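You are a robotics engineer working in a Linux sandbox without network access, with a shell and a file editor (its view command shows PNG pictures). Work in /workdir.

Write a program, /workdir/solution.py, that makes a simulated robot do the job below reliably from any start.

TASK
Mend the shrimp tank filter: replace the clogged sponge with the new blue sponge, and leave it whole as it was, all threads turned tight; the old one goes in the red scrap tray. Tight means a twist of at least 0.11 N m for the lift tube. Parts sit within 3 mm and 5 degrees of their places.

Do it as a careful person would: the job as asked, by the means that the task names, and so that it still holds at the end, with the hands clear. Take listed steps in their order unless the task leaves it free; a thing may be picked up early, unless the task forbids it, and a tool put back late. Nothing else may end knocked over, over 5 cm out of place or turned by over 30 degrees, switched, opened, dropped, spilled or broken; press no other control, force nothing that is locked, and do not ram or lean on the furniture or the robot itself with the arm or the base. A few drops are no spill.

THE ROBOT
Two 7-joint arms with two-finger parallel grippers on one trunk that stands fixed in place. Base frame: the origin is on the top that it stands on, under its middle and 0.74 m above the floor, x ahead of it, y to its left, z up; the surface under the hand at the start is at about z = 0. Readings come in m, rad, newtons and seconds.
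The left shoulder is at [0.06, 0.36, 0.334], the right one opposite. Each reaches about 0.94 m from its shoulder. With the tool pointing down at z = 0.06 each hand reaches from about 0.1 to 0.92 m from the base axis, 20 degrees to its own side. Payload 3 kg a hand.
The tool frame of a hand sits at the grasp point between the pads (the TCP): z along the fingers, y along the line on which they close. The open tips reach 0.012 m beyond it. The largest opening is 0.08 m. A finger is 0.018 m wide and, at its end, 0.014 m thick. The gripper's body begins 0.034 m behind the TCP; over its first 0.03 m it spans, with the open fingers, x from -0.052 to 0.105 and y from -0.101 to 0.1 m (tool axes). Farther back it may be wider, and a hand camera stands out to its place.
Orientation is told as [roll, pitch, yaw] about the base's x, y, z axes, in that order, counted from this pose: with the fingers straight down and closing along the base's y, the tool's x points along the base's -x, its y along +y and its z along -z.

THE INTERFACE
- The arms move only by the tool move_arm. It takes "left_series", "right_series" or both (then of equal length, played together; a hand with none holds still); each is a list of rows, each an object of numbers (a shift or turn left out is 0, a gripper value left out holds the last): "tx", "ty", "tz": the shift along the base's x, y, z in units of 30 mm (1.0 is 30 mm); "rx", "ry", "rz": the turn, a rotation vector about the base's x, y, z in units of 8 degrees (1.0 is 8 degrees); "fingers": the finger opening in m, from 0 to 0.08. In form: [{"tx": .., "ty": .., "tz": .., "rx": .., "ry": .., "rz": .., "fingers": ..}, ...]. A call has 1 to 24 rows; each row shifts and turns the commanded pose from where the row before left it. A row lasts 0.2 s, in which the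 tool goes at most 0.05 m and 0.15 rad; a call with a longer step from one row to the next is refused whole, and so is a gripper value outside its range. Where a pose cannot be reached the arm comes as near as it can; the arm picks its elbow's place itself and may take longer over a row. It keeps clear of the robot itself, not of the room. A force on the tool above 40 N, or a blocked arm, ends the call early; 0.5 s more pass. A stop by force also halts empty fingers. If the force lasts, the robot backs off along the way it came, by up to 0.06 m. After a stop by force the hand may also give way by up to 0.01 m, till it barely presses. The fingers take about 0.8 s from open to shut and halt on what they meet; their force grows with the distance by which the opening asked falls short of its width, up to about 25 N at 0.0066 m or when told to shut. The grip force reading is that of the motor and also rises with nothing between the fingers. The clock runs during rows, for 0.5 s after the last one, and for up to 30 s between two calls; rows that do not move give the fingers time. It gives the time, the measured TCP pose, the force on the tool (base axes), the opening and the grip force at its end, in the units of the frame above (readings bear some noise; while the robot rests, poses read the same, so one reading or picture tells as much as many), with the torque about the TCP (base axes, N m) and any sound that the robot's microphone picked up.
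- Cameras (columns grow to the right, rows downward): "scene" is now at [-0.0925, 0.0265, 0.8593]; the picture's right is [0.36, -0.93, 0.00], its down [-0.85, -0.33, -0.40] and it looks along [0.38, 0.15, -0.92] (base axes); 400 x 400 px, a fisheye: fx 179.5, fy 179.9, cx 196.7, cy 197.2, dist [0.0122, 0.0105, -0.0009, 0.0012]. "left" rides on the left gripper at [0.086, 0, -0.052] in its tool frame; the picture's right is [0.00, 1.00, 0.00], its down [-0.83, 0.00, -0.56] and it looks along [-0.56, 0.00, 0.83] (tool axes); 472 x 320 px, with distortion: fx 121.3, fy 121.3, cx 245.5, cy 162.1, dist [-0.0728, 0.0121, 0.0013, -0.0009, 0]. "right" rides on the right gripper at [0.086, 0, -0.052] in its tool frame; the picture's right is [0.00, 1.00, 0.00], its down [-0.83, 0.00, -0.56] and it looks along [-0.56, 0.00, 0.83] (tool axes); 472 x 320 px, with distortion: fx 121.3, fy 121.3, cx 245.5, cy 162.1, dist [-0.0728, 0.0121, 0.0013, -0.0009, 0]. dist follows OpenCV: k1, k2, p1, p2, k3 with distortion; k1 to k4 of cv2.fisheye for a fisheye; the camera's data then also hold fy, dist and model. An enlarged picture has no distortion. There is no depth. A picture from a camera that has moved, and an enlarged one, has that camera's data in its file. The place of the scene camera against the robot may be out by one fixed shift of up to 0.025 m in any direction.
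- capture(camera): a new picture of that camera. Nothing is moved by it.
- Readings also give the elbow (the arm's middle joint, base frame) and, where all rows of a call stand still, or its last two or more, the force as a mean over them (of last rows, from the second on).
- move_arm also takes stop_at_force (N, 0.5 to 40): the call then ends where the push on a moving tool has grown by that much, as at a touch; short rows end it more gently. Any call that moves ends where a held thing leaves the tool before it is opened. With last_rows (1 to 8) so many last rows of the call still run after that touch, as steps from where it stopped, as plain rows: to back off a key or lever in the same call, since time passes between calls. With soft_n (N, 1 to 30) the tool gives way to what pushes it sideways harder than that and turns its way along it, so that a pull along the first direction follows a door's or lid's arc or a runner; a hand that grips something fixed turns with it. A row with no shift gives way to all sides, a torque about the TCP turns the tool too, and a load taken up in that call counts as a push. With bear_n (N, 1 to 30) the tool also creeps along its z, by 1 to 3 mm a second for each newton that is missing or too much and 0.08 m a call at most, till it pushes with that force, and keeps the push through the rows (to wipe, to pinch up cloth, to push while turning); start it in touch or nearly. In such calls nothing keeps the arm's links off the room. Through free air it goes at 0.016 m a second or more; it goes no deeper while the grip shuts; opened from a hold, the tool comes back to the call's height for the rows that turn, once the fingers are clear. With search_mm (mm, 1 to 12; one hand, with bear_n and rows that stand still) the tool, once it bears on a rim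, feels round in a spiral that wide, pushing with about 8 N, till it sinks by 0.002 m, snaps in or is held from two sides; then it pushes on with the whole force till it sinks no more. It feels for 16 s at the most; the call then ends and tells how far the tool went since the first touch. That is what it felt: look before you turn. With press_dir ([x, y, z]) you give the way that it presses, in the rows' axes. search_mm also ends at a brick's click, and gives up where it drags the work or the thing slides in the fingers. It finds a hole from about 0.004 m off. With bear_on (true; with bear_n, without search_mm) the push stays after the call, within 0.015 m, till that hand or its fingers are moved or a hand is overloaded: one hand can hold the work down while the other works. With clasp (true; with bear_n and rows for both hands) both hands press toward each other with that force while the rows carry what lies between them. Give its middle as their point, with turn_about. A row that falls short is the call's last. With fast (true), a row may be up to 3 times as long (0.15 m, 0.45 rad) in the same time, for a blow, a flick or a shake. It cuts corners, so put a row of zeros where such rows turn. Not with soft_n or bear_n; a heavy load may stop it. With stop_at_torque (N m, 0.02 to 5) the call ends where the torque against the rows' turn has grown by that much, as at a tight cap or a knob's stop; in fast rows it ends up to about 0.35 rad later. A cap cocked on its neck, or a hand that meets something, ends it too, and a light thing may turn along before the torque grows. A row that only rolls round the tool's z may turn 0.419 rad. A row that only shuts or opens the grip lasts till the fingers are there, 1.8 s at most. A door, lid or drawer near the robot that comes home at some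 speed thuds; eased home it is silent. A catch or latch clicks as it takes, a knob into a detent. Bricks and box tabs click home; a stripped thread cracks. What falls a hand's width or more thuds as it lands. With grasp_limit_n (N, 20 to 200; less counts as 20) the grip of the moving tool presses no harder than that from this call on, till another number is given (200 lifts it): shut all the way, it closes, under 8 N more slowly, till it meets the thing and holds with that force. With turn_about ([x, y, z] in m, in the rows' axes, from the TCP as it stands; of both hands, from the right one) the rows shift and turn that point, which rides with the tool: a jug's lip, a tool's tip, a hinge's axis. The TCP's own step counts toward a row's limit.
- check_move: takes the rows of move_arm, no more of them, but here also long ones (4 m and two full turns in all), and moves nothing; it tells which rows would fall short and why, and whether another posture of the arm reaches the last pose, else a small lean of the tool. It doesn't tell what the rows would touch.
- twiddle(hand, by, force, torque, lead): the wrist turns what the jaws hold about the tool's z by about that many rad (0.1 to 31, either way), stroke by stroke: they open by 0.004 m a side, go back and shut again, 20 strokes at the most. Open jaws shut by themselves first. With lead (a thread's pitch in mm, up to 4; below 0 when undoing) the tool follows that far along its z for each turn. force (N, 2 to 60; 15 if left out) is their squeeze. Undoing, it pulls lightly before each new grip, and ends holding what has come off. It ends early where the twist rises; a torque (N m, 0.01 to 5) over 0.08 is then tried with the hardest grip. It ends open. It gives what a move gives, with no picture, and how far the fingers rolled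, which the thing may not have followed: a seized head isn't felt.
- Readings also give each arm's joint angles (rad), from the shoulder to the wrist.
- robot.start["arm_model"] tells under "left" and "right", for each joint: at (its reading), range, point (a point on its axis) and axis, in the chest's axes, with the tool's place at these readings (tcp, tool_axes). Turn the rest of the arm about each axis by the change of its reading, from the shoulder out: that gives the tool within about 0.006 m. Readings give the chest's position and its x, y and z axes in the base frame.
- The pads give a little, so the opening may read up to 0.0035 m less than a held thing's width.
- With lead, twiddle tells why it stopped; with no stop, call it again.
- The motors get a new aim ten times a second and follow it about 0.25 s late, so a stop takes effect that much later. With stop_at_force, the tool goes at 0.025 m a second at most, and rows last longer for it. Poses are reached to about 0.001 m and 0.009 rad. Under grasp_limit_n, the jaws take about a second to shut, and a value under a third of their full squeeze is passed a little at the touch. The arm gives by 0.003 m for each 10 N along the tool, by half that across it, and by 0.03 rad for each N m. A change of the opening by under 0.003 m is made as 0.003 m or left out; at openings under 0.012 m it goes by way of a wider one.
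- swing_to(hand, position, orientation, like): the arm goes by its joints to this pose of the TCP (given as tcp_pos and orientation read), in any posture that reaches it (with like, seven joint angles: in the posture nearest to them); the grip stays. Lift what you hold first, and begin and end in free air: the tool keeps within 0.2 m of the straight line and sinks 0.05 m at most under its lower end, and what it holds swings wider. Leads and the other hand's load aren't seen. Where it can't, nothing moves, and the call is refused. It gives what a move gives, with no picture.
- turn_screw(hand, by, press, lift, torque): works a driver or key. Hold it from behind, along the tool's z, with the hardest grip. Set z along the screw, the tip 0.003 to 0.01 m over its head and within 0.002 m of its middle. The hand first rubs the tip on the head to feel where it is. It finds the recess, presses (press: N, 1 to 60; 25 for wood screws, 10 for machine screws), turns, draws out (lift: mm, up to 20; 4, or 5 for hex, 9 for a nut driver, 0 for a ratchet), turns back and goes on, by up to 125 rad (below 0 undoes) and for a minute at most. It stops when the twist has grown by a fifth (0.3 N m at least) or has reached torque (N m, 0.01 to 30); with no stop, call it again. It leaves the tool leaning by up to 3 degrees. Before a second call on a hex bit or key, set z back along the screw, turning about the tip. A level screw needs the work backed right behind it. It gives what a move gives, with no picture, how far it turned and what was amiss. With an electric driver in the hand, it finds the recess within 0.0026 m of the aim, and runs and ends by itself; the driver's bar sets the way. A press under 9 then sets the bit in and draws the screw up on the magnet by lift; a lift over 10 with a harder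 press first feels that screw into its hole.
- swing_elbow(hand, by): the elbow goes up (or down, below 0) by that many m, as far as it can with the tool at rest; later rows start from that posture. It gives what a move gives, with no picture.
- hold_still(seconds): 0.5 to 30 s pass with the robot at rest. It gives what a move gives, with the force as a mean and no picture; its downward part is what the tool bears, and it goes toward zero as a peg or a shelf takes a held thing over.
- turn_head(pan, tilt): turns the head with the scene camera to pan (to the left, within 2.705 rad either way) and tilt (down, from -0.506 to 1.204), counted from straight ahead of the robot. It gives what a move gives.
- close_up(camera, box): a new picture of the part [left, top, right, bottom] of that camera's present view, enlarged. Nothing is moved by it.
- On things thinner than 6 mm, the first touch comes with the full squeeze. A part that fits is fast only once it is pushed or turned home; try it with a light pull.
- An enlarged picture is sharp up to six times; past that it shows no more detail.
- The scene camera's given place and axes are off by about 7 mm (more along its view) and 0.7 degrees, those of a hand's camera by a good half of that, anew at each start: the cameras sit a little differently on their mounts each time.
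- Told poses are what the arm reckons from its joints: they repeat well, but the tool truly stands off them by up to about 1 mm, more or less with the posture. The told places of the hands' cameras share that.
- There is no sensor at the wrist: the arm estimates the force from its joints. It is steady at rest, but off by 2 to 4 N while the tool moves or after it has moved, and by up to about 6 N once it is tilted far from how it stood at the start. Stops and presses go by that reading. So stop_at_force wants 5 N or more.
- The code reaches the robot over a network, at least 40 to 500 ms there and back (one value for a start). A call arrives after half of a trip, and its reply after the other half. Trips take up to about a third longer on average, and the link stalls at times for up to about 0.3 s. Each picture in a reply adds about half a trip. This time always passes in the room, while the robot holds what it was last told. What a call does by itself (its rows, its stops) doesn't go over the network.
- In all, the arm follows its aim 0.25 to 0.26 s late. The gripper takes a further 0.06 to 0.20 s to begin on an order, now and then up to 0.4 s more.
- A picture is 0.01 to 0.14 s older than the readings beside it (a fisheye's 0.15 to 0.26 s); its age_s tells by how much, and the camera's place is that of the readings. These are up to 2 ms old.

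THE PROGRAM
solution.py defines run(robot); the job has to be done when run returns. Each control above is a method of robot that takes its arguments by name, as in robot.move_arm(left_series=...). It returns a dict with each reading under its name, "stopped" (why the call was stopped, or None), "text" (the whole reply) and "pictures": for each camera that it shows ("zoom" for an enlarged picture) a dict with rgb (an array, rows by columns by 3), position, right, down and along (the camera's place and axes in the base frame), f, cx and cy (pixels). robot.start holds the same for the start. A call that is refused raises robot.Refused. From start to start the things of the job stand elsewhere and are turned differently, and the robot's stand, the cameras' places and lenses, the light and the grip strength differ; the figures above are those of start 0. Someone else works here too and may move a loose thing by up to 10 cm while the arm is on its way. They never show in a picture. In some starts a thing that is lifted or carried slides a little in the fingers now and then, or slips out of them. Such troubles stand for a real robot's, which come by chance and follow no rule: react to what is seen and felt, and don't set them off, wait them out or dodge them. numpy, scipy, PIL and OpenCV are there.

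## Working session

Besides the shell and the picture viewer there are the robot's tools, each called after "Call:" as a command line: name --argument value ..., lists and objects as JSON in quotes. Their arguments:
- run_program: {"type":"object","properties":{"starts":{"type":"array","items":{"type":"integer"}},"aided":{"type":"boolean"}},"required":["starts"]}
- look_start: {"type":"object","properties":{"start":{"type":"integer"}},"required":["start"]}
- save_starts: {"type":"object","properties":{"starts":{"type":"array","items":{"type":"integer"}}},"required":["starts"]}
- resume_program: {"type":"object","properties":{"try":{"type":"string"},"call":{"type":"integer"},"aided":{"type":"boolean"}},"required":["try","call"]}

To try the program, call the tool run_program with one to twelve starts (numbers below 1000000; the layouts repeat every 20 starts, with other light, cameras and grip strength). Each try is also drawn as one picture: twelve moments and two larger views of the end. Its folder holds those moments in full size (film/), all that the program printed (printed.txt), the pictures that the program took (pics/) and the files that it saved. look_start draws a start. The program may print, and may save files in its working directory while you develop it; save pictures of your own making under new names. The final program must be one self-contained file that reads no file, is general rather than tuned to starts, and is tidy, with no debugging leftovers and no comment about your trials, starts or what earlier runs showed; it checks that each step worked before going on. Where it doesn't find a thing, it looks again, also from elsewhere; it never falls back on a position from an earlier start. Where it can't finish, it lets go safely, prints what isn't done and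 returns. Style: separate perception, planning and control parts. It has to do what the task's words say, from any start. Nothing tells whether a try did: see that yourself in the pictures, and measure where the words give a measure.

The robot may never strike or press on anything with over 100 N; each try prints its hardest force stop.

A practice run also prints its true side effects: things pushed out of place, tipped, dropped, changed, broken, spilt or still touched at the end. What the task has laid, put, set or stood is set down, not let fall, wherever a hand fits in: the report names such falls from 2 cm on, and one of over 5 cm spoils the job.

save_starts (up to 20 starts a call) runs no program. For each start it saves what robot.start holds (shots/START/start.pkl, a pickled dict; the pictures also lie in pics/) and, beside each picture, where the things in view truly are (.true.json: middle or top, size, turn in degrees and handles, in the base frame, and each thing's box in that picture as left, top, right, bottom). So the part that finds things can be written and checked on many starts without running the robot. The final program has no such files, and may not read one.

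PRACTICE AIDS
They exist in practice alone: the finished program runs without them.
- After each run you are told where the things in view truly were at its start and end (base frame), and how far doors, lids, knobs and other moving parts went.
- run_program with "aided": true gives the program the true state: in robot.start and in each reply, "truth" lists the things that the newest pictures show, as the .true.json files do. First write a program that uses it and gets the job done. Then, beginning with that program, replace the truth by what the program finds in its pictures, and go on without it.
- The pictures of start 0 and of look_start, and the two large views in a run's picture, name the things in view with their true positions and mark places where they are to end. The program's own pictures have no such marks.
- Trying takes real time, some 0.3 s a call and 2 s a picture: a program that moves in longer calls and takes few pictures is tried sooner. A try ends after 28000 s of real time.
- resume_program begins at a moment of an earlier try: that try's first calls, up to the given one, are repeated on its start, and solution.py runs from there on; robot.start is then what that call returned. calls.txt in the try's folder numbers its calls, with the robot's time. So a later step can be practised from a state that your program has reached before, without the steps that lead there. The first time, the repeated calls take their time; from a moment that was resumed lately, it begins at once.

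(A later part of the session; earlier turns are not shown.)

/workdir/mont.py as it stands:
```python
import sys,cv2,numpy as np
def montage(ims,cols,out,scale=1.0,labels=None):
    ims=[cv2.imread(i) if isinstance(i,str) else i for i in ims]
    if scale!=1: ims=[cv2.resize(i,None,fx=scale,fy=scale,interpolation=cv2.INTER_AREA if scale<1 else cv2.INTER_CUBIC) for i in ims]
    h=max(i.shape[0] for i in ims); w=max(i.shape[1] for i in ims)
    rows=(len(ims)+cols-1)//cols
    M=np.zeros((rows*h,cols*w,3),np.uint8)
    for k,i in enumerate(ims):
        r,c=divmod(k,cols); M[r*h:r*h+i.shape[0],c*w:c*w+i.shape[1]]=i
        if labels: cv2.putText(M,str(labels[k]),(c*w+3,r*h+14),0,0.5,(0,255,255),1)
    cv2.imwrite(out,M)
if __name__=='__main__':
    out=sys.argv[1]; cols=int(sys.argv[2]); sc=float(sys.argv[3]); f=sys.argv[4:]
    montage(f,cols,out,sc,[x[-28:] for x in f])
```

View /workdir/v/a.png

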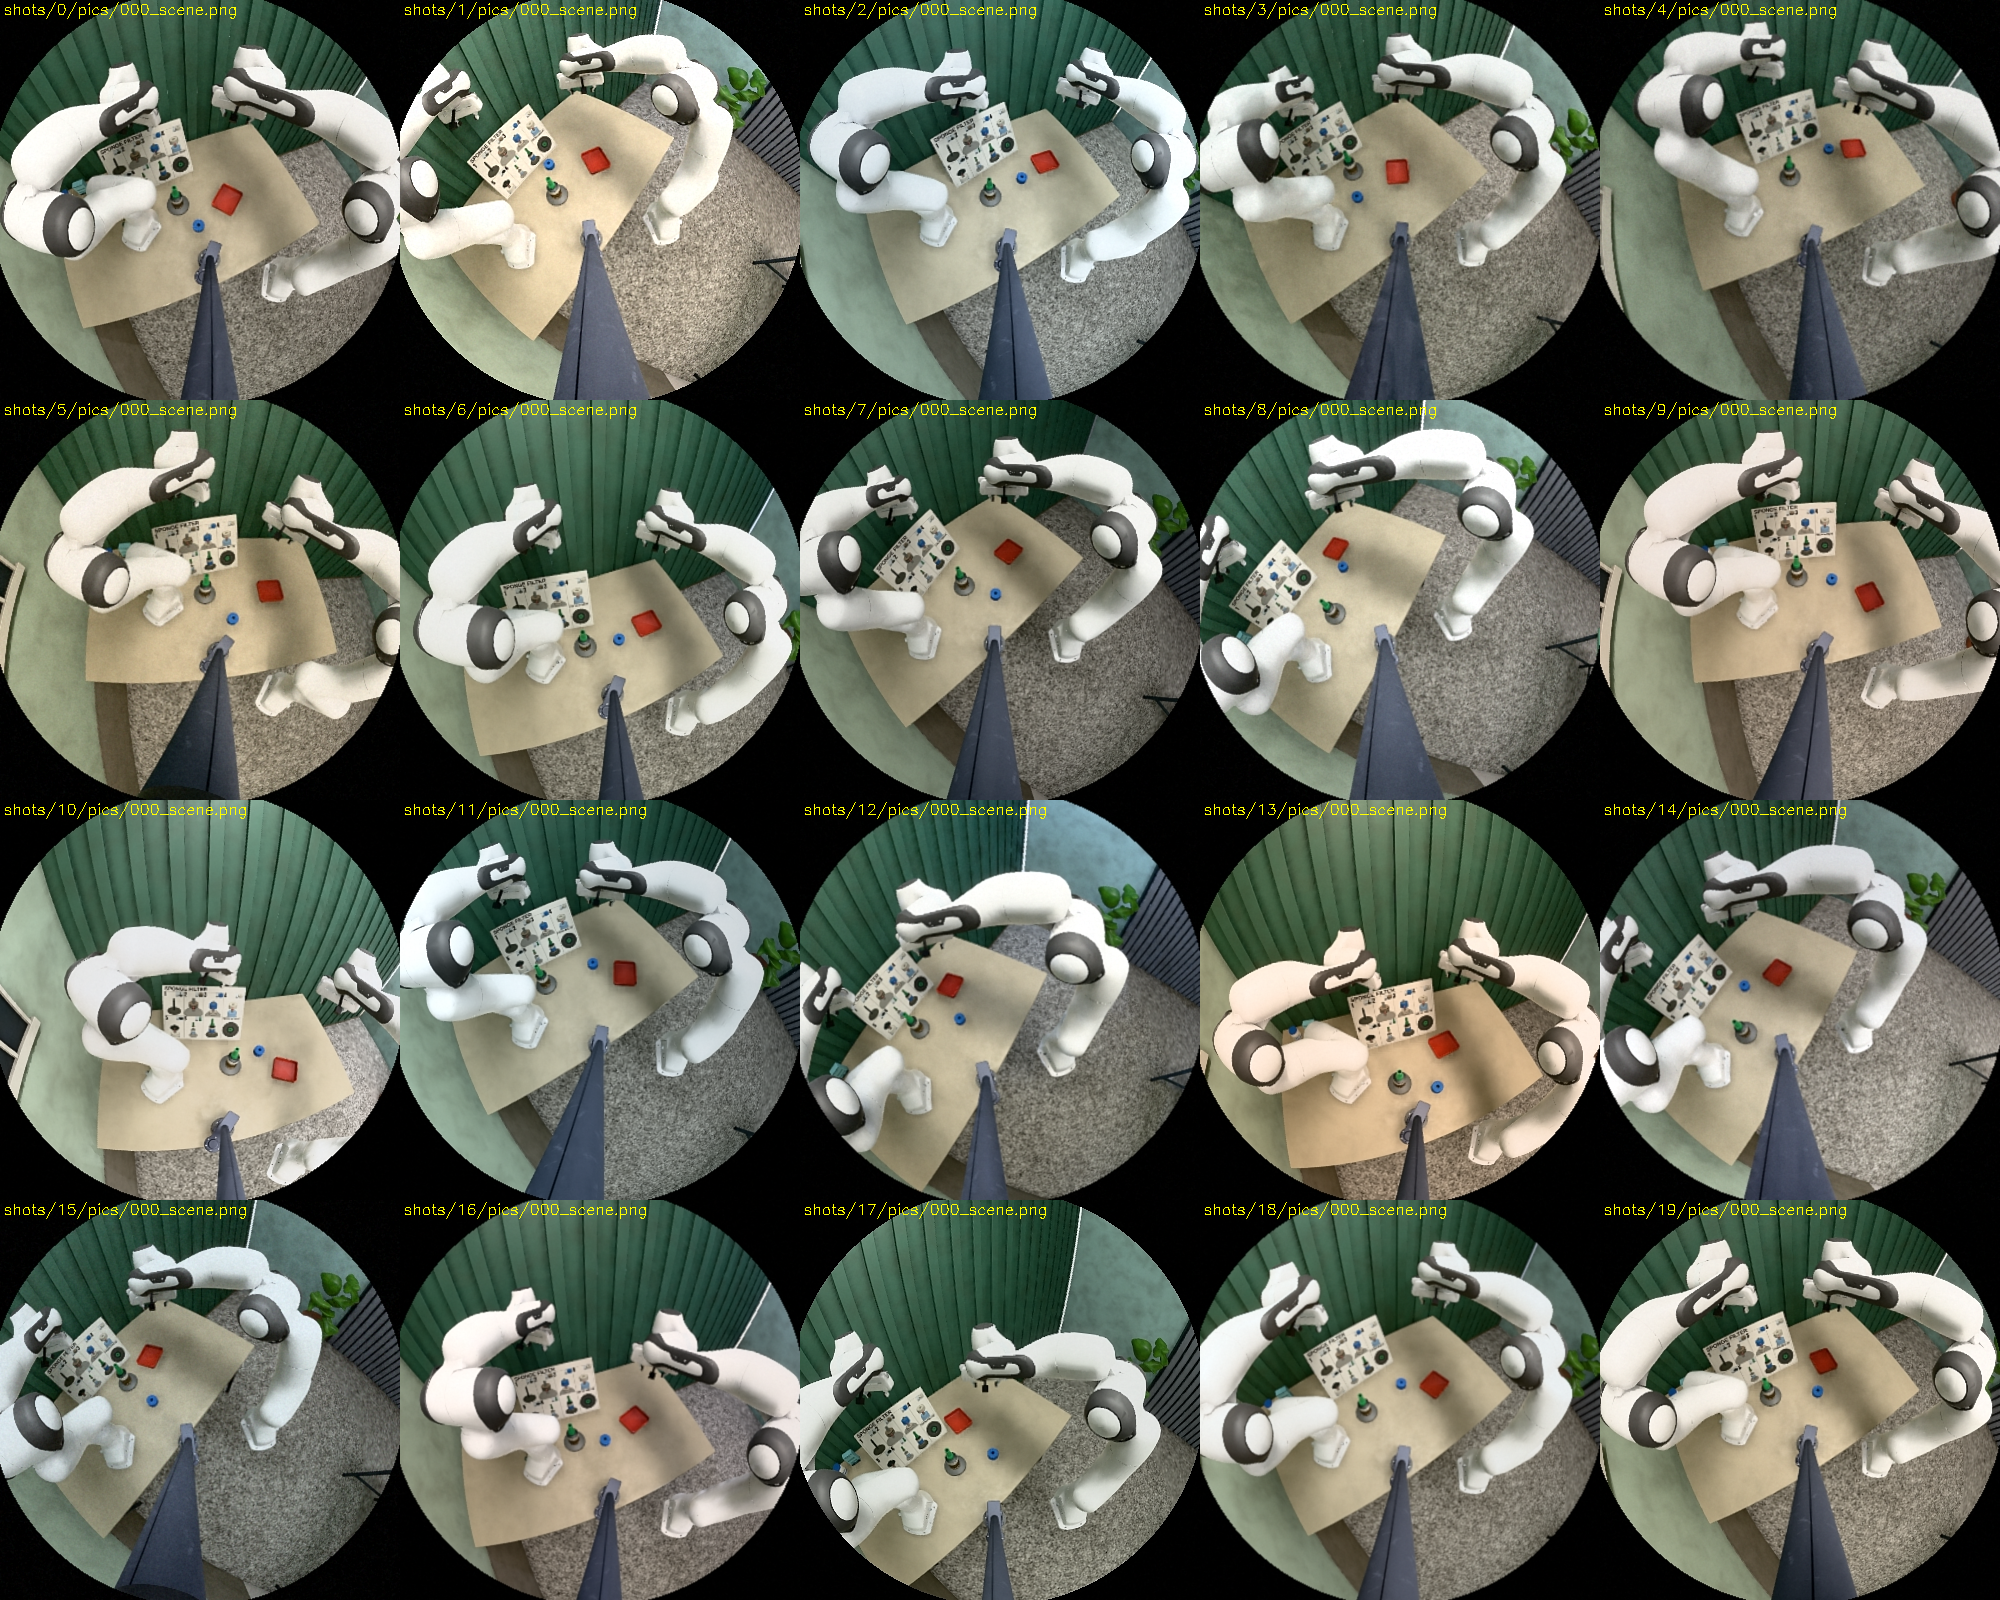

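```bash
cd /workdir; cat > solution.py <<'E'
import numpy as np
def run(robot):
    t={x['name']:x for x in robot.start['truth']} if isinstance(robot.start['truth'],list) else robot.start['truth']
    print(robot.start['truth'])
    r=robot.capture(camera='scene')
    print(r['text'])
    for n in ['sponge filter leaflet','sponge filter foot','blue sponge','red scrap tray']:
        print(n,t[n])
    for box in [(125,100,215,190),(130,120,175,165),(165,100,210,145),(140,145,185,190),(170,130,215,175),(170,170,210,210),(205,160,235,190)]:
        r=robot.close_up(camera='scene',box=list(box))
        print({k:(v.shape if k=='rgb' else v) for k,v in r['pictures']['zoom'].items()})
    print(r['text'])
E
```

```text
(no output)
```

Call:
run_program --starts '[2]' --aided true

```text
start 2: the program ran to its end; ended at 1 s after 8 calls; force stops 0; side effects: none; picture: runs/002_start2/film.png
truly, at the start (base frame, m): sponge filter foot middle [0.234, 0.142, 0.068], turned -55.0 degrees; filter stone basket middle [0.234, 0.142, 0.032], turned -55.0 degrees; blue sponge middle [0.373, 0.008, 0.018], turned 37.0 degrees; white sponge middle [0.234, 0.142, 0.093], turned -55.0 degrees; filter top plate middle [0.234, 0.142, 0.114], turned -55.0 degrees; lift tube middle [0.234, 0.142, 0.157], turned -55.0 degrees; clogged sponge middle [0.234, 0.142, 0.062], turned -55.0 degrees; filter scrap top [0.517, -0.101, 0.004], turned -53.0 degrees; sponge filter leaflet middle [0.458, 0.272, 0.133], turned -38.0 degrees; red scrap tray middle [0.517, -0.101, 0.015], turned -53.0 degrees
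truly, at the end (base frame, m): sponge filter foot middle [0.234, 0.142, 0.068], turned -55.0 degrees; filter stone basket middle [0.234, 0.142, 0.032], turned -55.0 degrees; blue sponge middle [0.373, 0.008, 0.018], turned 37.0 degrees; white sponge middle [0.234, 0.142, 0.093], turned -55.0 degrees; filter top plate middle [0.234, 0.142, 0.114], turned -55.0 degrees; lift tube middle [0.234, 0.142, 0.157], turned -55.0 degrees; clogged sponge middle [0.234, 0.142, 0.062], turned -55.0 degrees; filter scrap top [0.517, -0.101, 0.004], turned -53.0 degrees; sponge filter leaflet middle [0.458, 0.272, 0.133], turned -38.0 degrees; red scrap tray middle [0.517, -0.101, 0.015], turned -53.0 degrees
ilter leaflet {'name': 'sponge filter leaflet', 'centre': [0.458, 0.272, 0.133], 'size': [0.42, 0.193, 0.265], 'yaw': -38.0, 'tilt': 0, 'foot_top_z': [0.0, 0.265]}
sponge filter foot {'name': 'sponge filter foot', 'centre': [0.234, 0.142, 0.068], 'size': [0.116, 0.116, 0.136], 'yaw': -55.0, 'tilt': 0, 'foot_top_z': [0.0, 0.136]}
blue sponge {'name': 'blue sponge', 'centre': [0.373, 0.008, 0.018], 'size': [0.056, 0.056, 0.036], 'yaw': 37.0, 'tilt': 0, 'foot_top_z': [0.0, 0.036]}
red scrap tray {'name': 'red scrap tray', 'centre': [0.517, -0.101, 0.015], 'size': [0.14, 0.12, 0.03], 'yaw': -53.0, 'tilt': 0, 'foot_top_z': [0.0, 0.03]}
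{'position': array([-0.0921,  0.0179,  0.8578]), 'right': array([ 0.2552, -0.9669,  0.    ]), 'down': array([-0.8934, -0.2358, -0.3824]), 'along': array([ 0.3698,  0.0976, -0.924 ]), 'f': 674.4, 'cx': 319.4, 'cy': 426.9, 'age_s': 0.189, 'rgb': (400, 400, 3)}
{'position': array([-0.0921,  0.0179,  0.8578]), 'right': array([ 0.2552, -0.9669,  0.    ]), 'down': array([-0.8934, -0.2358, -0.3824]), 'along': array([ 0.3698,  0.0976, -0.924 ]), 'f': 1344.3, 'cx': 561.1, 'cy': 643.9, 'age_s': 0.205, 'rgb': (400, 400, 3)}
{'position': array([-0.0921,  0.0179,  0.8578]), 'right': array([ 0.2552, -0.9669,  0.    ]), 'down': array([-0.8934, -0.2358, -0.3824]), 'along': array([ 0.3698,  0.0976, -0.924 ]), 'f': 1311.8, 'cx': 275.4, 'cy': 791.0, 'age_s': 0.188, 'rgb': (400, 400, 3)}
{'position': array([-0.0921,  0.0179,  0.8578]), 'right': array([ 0.2552, -0.9669,  0.    ]), 'down': array([-0.8934, -0.2358, -0.3824]), 'along': array([ 0.3698,  0.0976, -0.924 ]), 'f': 1477.4, 'cx': 495.9, 'cy': 457.2, 'age_s': 0.194, 'rgb': (400, 400, 3)}
{'position': array([-0.0921,  0.0179,  0.8578]), 'right': array([ 0.2552, -0.9669,  0.    ]), 'down': array([-0.8934, -0.2358, -0.3824]), 'along': array([ 0.3698,  0.0976, -0.924 ]), 'f': 1481.1, 'cx': 236.6, 'cy': 583.4, 'age_s': 0.2, 'rgb': (400, 400, 3)}
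{'position': array([-0.0921,  0.0179,  0.8578]), 'right': array([ 0.2552, -0.9669,  0.    ]), 'down': array([-0.8934, -0.2358, -0.3824]), 'along': array([ 0.3698,  0.0976, -0.924 ]), 'f': 1492.2, 'cx': 256.3, 'cy': 260.8, 'age_s': 0.206, 'rgb': (400, 400, 3)}
{'position': array([-0.0921,  0.0179,  0.8578]), 'right': array([ 0.2552, -0.9669,  0.    ]), 'down': array([-0.8934, -0.2358, -0.3824]), 'along': array([ 0.3698,  0.0976, -0.924 ]), 'f': 1492.2, 'cx': 1.3, 'cy': 388.8, 'age_s': 0.213, 'rgb': (400, 400, 3)}
8.31 times; it has an f, cx and cy of its own
```

```bash
cd /workdir; ls runs/002_start2 runs/002_start2/*/; cat runs/002_start2/calls.txt; python3 mont.py v/a.png 3 1.5 $(ls runs/002_start2/pics/*zoom*.png)
```

```text
runs/002_start2:
calls.txt
film
film.png
pics
printed.txt
solution.py

runs/002_start2/film/:
00_0s.png
01_0s.png
02_0s.png
03_0s.png
04_0s.png
05_0s.png
06_0s.png
07_0s.png
08_0s.png
09_1s.png
10_1s.png
11_1s.png

runs/002_start2/pics/:
000_left.json
000_left.png
000_right.json
000_right.png
000_scene.json
000_scene.png
001_scene.json
001_scene.png
002_zoom.json
002_zoom.png
003_zoom.json
003_zoom.png
004_zoom.json
004_zoom.png
005_zoom.json
005_zoom.png
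006_zoom.json
006_zoom.png
007_zoom.json
007_zoom.png
008_zoom.json
008_zoom.png
1 0.1 s capture
2 0.2 s close_up
3 0.3 s close_up
4 0.5 s close_up
5 0.6 s close_up
6 0.8 s close_up
7 0.9 s close_up
8 1.1 s close_up
```

View /workdir/v/a.png

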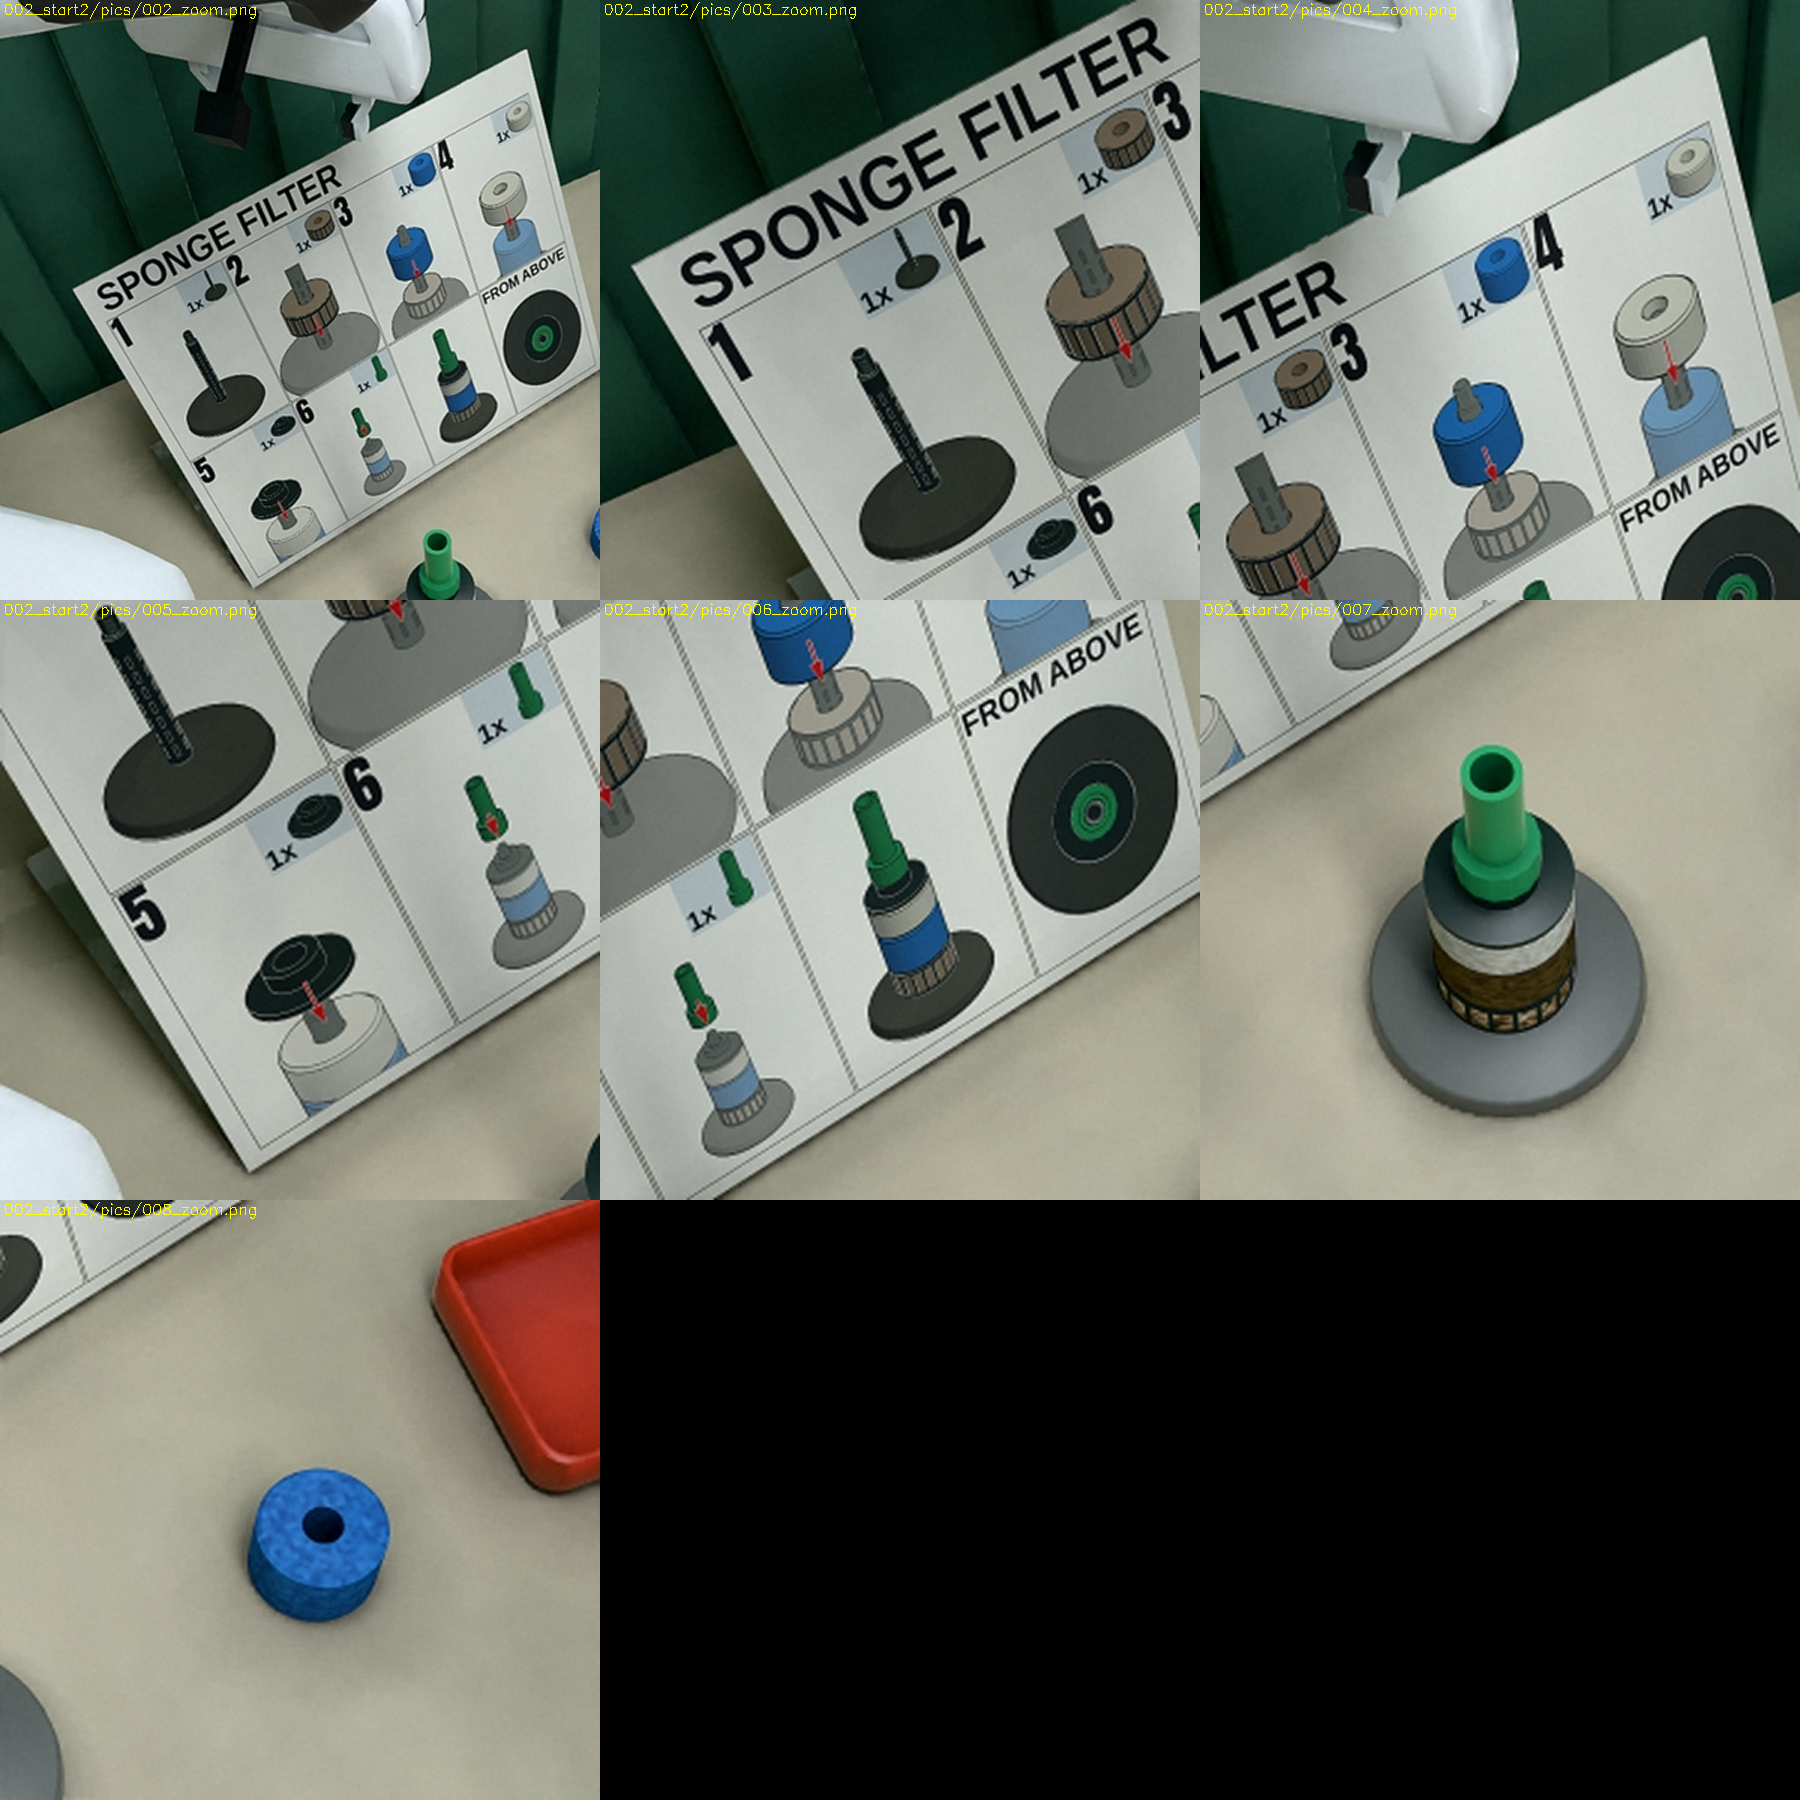

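```bash
cd /workdir; cat > lib0.py <<'E'
import numpy as np, time
from scipy.spatial.transform import Rotation as Rot
R0=np.diag([-1.,1,-1])
def Rz(a): return Rot.from_euler('z',a).as_matrix()
class A:
    def __init__(s,robot):
        s.r=robot; s.last=robot.start; s.truth={}
        s.upd(robot.start)
    def upd(s,r):
        if 'right_tcp_pos' in r: s.last=r
        for x in r.get('truth',[]) or []: s.truth[x['name']]=x
        return r
    def pose(s,h='right'):
        return np.array(s.last[h+'_tcp_pos']), Rot.from_euler('xyz',s.last[h+'_orientation']).as_matrix()@R0
    def show(s,tag,r=None,h='right'):
        r=r or s.last
        print(tag,'t',r['clock'],'p',r[h+'_tcp_pos'],'o',r[h+'_orientation'],'F',r[h+'_force'],'T',r[h+'_wrist_torque'],'op',r[h+'_opening'],r[h+'_finger_force'],'stop',r['stopped'],'pics',list(r.get('pictures',{})))
    def go(s,p=None,yaw=None,fingers=None,step=0.03,h='right',R=None,still=0,**kw):
        p0,Ra=s.pose(h)
        p=p0 if p is None else np.array(p,float)
        if R is None: R=Ra if yaw is None else Rz(yaw)@R0
        rv=Rot.from_matrix(R@Ra.T).as_rotvec()
        n=int(max(1,np.ceil(np.linalg.norm(p-p0)/step),np.ceil(np.linalg.norm(rv)/0.14)))
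        d=(p-p0)/n/0.03; w=np.degrees(rv)/n/8
        row=dict(tx=d[0],ty=d[1],tz=d[2],rx=w[0],ry=w[1],rz=w[2])
        row={k:float(v) for k,v in row.items()}
        if fingers is not None: row['fingers']=fingers
        rows=[row]*n+[{}]*still
        for i in range(0,len(rows),24):
            r=s.upd(s.r.move_arm(**{h+'_series':rows[i:i+24]},**kw))
            if r['stopped']: break
        return r
    def rows(s,rows,h='right',**kw):
        return s.upd(s.r.move_arm(**{h+'_series':rows},**kw))
    def zoom(s,P,half,cam='right'):
        c=s.upd(s.r.capture(camera=cam))['pictures'][cam]
        v=np.array(P)-c['position']; x,y=v@c['right']/(v@c['along']),v@c['down']/(v@c['along'])
        r2=x*x+y*y; k=1+c['dist'][0]*r2+c['dist'][1]*r2*r2
        u,w=c['cx']+c['f']*x*k,c['cy']+c['f']*y*k
        r=s.upd(s.r.close_up(camera=cam,box=[int(max(0,u-half)),int(max(0,w-half)),int(u+half),int(w+half)]))
        return r
    def tr(s,*names):
        s.upd(s.r.capture(camera='scene'))
        for n in names: print('   ',n,{k:v for k,v in s.truth[n].items() if k not in('name','box')})
E
cat lib0.py > solution.py; cat >> solution.py <<'E'
def run(robot):
    a=A(robot)
    F=np.array(a.truth['sponge filter foot']['centre'][:2])
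    yaw=np.arctan2(F[1]+0.36,F[0]-0.06)
    t=time.time()
    r=a.go([*F,0.25],yaw); a.show('above'); print(r['text'], time.time()-t); print([k for k in r])
    a.zoom([*F,0.15],50)
    r=a.go([*F,0.17],yaw,step=0.015); a.show('down')
    a.zoom([*F,0.13],60)
    r=a.rows([{'fingers':0.0}]); a.show('shut')
    a.tr('sponge filter foot','lift tube')
    for k in range(6):
        r=a.rows([{'rz':0.5}]*2+[{}]*3); a.show('turn')
        a.tr('sponge filter foot','lift tube')
    r=a.upd(robot.twiddle(hand='right',by=-6.28,force=25,lead=-2)); print(r['text'])
    a.tr('sponge filter foot','lift tube')
E
```

```text
(no output)
```

Call:
run_program --starts '[2]' --aided true

```text
start 2: the program ran to its end; ended at 43 s after 22 calls; force stops 0; side effects: none; picture: runs/003_start2/film.png
truly, at the start (base frame, m): sponge filter foot middle [0.234, 0.142, 0.068], turned -55.0 degrees; filter stone basket middle [0.234, 0.142, 0.032], turned -55.0 degrees; blue sponge middle [0.373, 0.008, 0.018], turned 37.0 degrees; white sponge middle [0.234, 0.142, 0.093], turned -55.0 degrees; filter top plate middle [0.234, 0.142, 0.114], turned -55.0 degrees; lift tube middle [0.234, 0.142, 0.157], turned -55.0 degrees; clogged sponge middle [0.234, 0.142, 0.062], turned -55.0 degrees; filter scrap top [0.517, -0.101, 0.004], turned -53.0 degrees; sponge filter leaflet middle [0.458, 0.272, 0.133], turned -38.0 degrees; red scrap tray middle [0.517, -0.101, 0.015], turned -53.0 degrees
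truly, at the end (base frame, m): sponge filter foot middle [0.235, 0.141, 0.068], turned -44.0 degrees; filter stone basket middle [0.235, 0.141, 0.032], turned -44.0 degrees; blue sponge middle [0.373, 0.008, 0.018], turned 37.0 degrees; white sponge middle [0.235, 0.141, 0.093], turned -44.0 degrees; filter top plate middle [0.235, 0.141, 0.114], turned -44.0 degrees; lift tube middle [0.235, 0.141, 0.16], turned -6.0 degrees; clogged sponge middle [0.235, 0.141, 0.062], turned -44.0 degrees; filter scrap top [0.517, -0.101, 0.004], turned -53.0 degrees; sponge filter leaflet middle [0.458, 0.272, 0.133], turned -38.0 degrees; red scrap tray middle [0.517, -0.101, 0.015], turned -53.0 degrees
z': [0.0, 0.136]}
    lift tube {'centre': [0.234, 0.142, 0.157], 'size': [0.032, 0.032, 0.07], 'yaw': -31.0, 'tilt': 0, 'foot_top_z': [0.122, 0.192]}
turn t 15.1 p [0.2342, 0.142, 0.1702] o [0.003, -0.002, 1.805] F [-1.8, 0.2, 0.1] T [-0.18, 0.17, -0.01] op 0.0207 30.8 stop None pics []
    sponge filter foot {'centre': [0.234, 0.142, 0.068], 'size': [0.116, 0.116, 0.136], 'yaw': -48.0, 'tilt': 0, 'foot_top_z': [0.0, 0.136]}
    lift tube {'centre': [0.234, 0.142, 0.157], 'size': [0.032, 0.032, 0.07], 'yaw': -23.0, 'tilt': 0, 'foot_top_z': [0.122, 0.192]}
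turn t 16.8 p [0.2341, 0.1424, 0.1702] o [0.004, 0.0, 1.944] F [-1.6, -0.7, -0.5] T [-0.22, 0.09, 0.07] op 0.0207 31.0 stop None pics []
    sponge filter foot {'centre': [0.234, 0.142, 0.068], 'size': [0.116, 0.116, 0.136], 'yaw': -48.0, 'tilt': 0, 'foot_top_z': [0.0, 0.136]}
    lift tube {'centre': [0.234, 0.142, 0.157], 'size': [0.032, 0.032, 0.07], 'yaw': -15.0, 'tilt': 0, 'foot_top_z': [0.122, 0.192]}
turn t 18.6 p [0.2338, 0.1422, 0.1701] o [0.0, 0.0, 2.077] F [-0.2, 0.4, 0.8] T [-0.14, 0.05, 0.01] op 0.0207 31.4 stop None pics []
    sponge filter foot {'centre': [0.234, 0.142, 0.068], 'size': [0.116, 0.116, 0.136], 'yaw': -48.0, 'tilt': 0, 'foot_top_z': [0.0, 0.136]}
    lift tube {'centre': [0.234, 0.142, 0.157], 'size': [0.032, 0.032, 0.07], 'yaw': -7.0, 'tilt': 0, 'foot_top_z': [0.122, 0.192]}
clock: 42.6
left_tcp_pos: [0.4654, 0.3108, 0.3373]
left_orientation: [0.0, 0.0, 0.0]
left_force: [0.1, -0.1, 0.1]
left_mean force: [0.08, -0.07, 0.1]
left_wrist_torque: [0.01, 0.0, 0.0]
left_opening: 0.0799
left_finger_force: 0.0
left_joint angles: [0.0, -0.431, 0.112, 2.498, 0.054, 1.073, 0.077]
left_elbow: [0.0028, 0.351, 0.6549]
right_tcp_pos: [0.2353, 0.1413, 0.1725]
right_orientation: [0.001, -0.001, -1.061]
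right_force: [0.8, -1.0, -0.2]
right_mean force: [0.68, -0.83, -0.21]
right_wrist_torque: [0.04, 0.08, 0.05]
right_opening: 0.0328
right_finger_force: 0.0
right_joint angles: [0.08, 0.471, 1.162, 2.25, -0.627, 0.796, -3.555]
right_elbow: [0.2259, -0.2711, 0.6009]
chest position: [0.0002, 0.0, 0.3341]
chest axes: [[1.0, 0.0, 0.0], [0.0, 1.0, 0.0], [0.0, 0.0, 1.0]]
head pan, tilt: [0.258, 1.178]
fingers rolled: -6.283
strokes: 3
    sponge filter foot {'centre': [0.235, 0.141, 0.068], 'size': [0.116, 0.116, 0.136], 'yaw': -44.0, 'tilt': 0, 'foot_top_z': [0.0, 0.136]}
    lift tube {'centre': [0.235, 0.141, 0.16], 'size': [0.032, 0.032, 0.07], 'yaw': -6.0, 'tilt': 0, 'foot_top_z': [0.125, 0.195]}
```

```bash
cd /workdir; cat runs/003_start2/printed.txt | cut -c1-260 | head -60; cat runs/003_start2/calls.txt; ls runs/003_start2/pics | grep png; python3 mont.py v/a.png 2 1.5 $(ls runs/003_start2/pics/*zoom*.png) $(ls runs/003_start2/pics/*right*.png | tail -2)
```

```text
above t 4.3 p [0.2343, 0.1415, 0.2505] o [-0.005, 0.002, 1.231] F [0.8, -0.3, 0.1] T [-0.01, 0.03, 0.22] op 0.0799 0.0 stop None pics []
clock: 4.3
left_tcp_pos: [0.4654, 0.3109, 0.3373]
left_orientation: [0.0, 0.0, 0.0]
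left_force: [0.0, 0.0, 0.0]
left_wrist_torque: [0.0, 0.0, 0.0]
left_opening: 0.0799
left_finger_force: 0.1
left_joint angles: [0.0, -0.431, 0.112, 2.498, 0.054, 1.073, 0.077]
left_elbow: [0.0028, 0.351, 0.6549]
right_tcp_pos: [0.2343, 0.1415, 0.2505]
right_orientation: [-0.005, 0.002, 1.231]
right_force: [0.8, -0.3, 0.1]
right_wrist_torque: [-0.01, 0.03, 0.22]
right_opening: 0.0799
right_finger_force: 0.0
right_joint angles: [0.71, 0.058, 0.531, 2.231, -0.045, 0.864, 0.038]
right_elbow: [0.1011, -0.2702, 0.6451]
right joints allow a turn about the tool's z of: [1.92, -3.665]
chest position: [0.0002, 0.0, 0.3341]
chest axes: [[1.0, 0.0, 0.0], [0.0, 1.0, 0.0], [0.0, 0.0, 1.0]]
head pan, tilt: [0.258, 1.178] 2.6166234016418457
['stopped', 'text', 'clock', 'left_tcp_pos', 'left_orientation', 'left_force', 'left_wrist_torque', 'left_opening', 'left_finger_force', 'left_joint angles', 'left_elbow', 'right_tcp_pos', 'right_orientation', 'right_force', 'right_wrist_torque', 'right_openin
down t 6.4 p [0.2342, 0.1419, 0.1702] o [-0.002, -0.002, 1.239] F [0.1, -0.9, 0.7] T [0.11, 0.1, 0.01] op 0.0799 0.0 stop None pics []
shut t 8.1 p [0.234, 0.1419, 0.1699] o [0.005, 0.0, 1.241] F [-0.8, 1.3, 0.7] T [0.01, 0.18, 0.05] op 0.0207 30.8 stop None pics []
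    sponge filter foot {'centre': [0.234, 0.142, 0.068], 'size': [0.116, 0.116, 0.136], 'yaw': -55.0, 'tilt': 0, 'foot_top_z': [0.0, 0.136]}
    lift tube {'centre': [0.234, 0.142, 0.157], 'size': [0.032, 0.032, 0.07], 'yaw': -55.0, 'tilt': 0, 'foot_top_z': [0.122, 0.192]}
turn t 9.8 p [0.2343, 0.1422, 0.1699] o [0.002, 0.0, 1.379] F [2.2, -0.3, 0.9] T [0.16, 0.06, 0.21] op 0.0207 31.3 stop None pics []
    sponge filter foot {'centre': [0.235, 0.142, 0.068], 'size': [0.116, 0.116, 0.136], 'yaw': -50.0, 'tilt': 0, 'foot_top_z': [0.0, 0.136]}
    lift tube {'centre': [0.235, 0.142, 0.157], 'size': [0.032, 0.032, 0.07], 'yaw': -47.0, 'tilt': 0, 'foot_top_z': [0.122, 0.192]}
turn t 11.6 p [0.2338, 0.1423, 0.1699] o [0.004, -0.001, 1.522] F [-0.2, 1.6, 0.0] T [-0.04, 0.19, -0.04] op 0.0207 31.0 stop None pics []
    sponge filter foot {'centre': [0.234, 0.142, 0.068], 'size': [0.116, 0.116, 0.136], 'yaw': -48.0, 'tilt': 0, 'foot_top_z': [0.0, 0.136]}
    lift tube {'centre': [0.234, 0.142, 0.157], 'size': [0.032, 0.032, 0.07], 'yaw': -39.0, 'tilt': 0, 'foot_top_z': [0.122, 0.192]}
turn t 13.3 p [0.2339, 0.1421, 0.17] o [0.004, -0.002, 1.665] F [-1.0, 0.7, 0.0] T [-0.15, 0.09, 0.07] op 0.0207 31.3 stop None pics []
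    sponge filter foot {'centre': [0.234, 0.142, 0.068], 'size': [0.116, 0.116, 0.136], 'yaw': -48.0, 'tilt': 0, 'foot_top_z': [0.0, 0.136]}
    lift tube {'centre': [0.234, 0.142, 0.157], 'size': [0.032, 0.032, 0.07], 'yaw': -31.0, 'tilt': 0, 'foot_top_z': [0.122, 0.192]}
turn t 15.1 p [0.2342, 0.142, 0.1702] o [0.003, -0.002, 1.805] F [-1.8, 0.2, 0.1] T [-0.18, 0.17, -0.01] op 0.0207 30.8 stop None pics []
    sponge filter foot {'centre': [0.234, 0.142, 0.068], 'size': [0.116, 0.116, 0.136], 'yaw': -48.0, 'tilt': 0, 'foot_top_z': [0.0, 0.136]}
    lift tube {'centre': [0.234, 0.142, 0.157], 'size': [0.032, 0.032, 0.07], 'yaw': -23.0, 'tilt': 0, 'foot_top_z': [0.122, 0.192]}
turn t 16.8 p [0.2341, 0.1424, 0.1702] o [0.004, 0.0, 1.944] F [-1.6, -0.7, -0.5] T [-0.22, 0.09, 0.07] op 0.0207 31.0 stop None pics []
    sponge filter foot {'centre': [0.234, 0.142, 0.068], 'size': [0.116, 0.116, 0.136], 'yaw': -48.0, 'tilt': 0, 'foot_top_z': [0.0, 0.136]}
    lift tube {'centre': [0.234, 0.142, 0.157], 'size': [0.032, 0.032, 0.07], 'yaw': -15.0, 'tilt': 0, 'foot_top_z': [0.122, 0.192]}
turn t 18.6 p [0.2338, 0.1422, 0.1701] o [0.0, 0.0, 2.077] F [-0.2, 0.4, 0.8] T [-0.14, 0.05, 0.01] op 0.0207 31.4 stop None pics []
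    sponge filter foot {'centre': [0.234, 0.142, 0.068], 'size': [0.116, 0.116, 0.136], 'yaw': -48.0, 'tilt': 0, 'foot_top_z': [0.0, 0.136]}
    lift tube {'centre': [0.234, 0.142, 0.157], 'size': [0.032, 0.032, 0.07], 'yaw': -7.0, 'tilt': 0, 'foot_top_z': [0.122, 0.192]}
clock: 42.6
left_tcp_pos: [0.4654, 0.3108, 0.3373]
left_orientation: [0.0, 0.0, 0.0]
left_force: [0.1, -0.1, 0.1]
left_mean force: [0.08, -0.07, 0.1]
left_wrist_torque: [0.01, 0.0, 0.0]
left_opening: 0.0799
left_finger_force: 0.0
left_joint angles: [0.0, -0.431, 0.112, 2.498, 0.054, 1.073, 0.077]
left_elbow: [0.0028, 0.351, 0.6549]
right_tcp_pos: [0.2353, 0.1413, 0.1725]
right_orientation: [0.001, -0.001, -1.061]
right_force: [0.8, -1.0, -0.2]
right_mean force: [0.68, -0.83, -0.21]
right_wrist_torque: [0.04, 0.08, 0.05]
1 4.3 s move_arm
2 4.4 s capture
3 4.5 s close_up
4 6.4 s move_arm
5 6.5 s capture
6 6.6 s close_up
7 8.1 s move_arm
8 8.2 s capture
9 9.8 s move_arm
10 9.9 s capture
11 11.6 s move_arm
12 11.7 s capture
13 13.3 s move_arm
14 13.4 s capture
15 15.1 s move_arm
16 15.2 s capture
17 16.8 s move_arm
18 16.9 s capture
19 18.6 s move_arm
20 18.7 s capture
21 42.6 s twiddle
22 42.7 s capture
000_left.png
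000_right.png
000_scene.png
002_right.png
003_zoom.png
006_right.png
007_zoom.png
009_scene.png
011_scene.png
013_scene.png
015_scene.png
017_scene.png
019_scene.png
021_scene.png
024_scene.png
```

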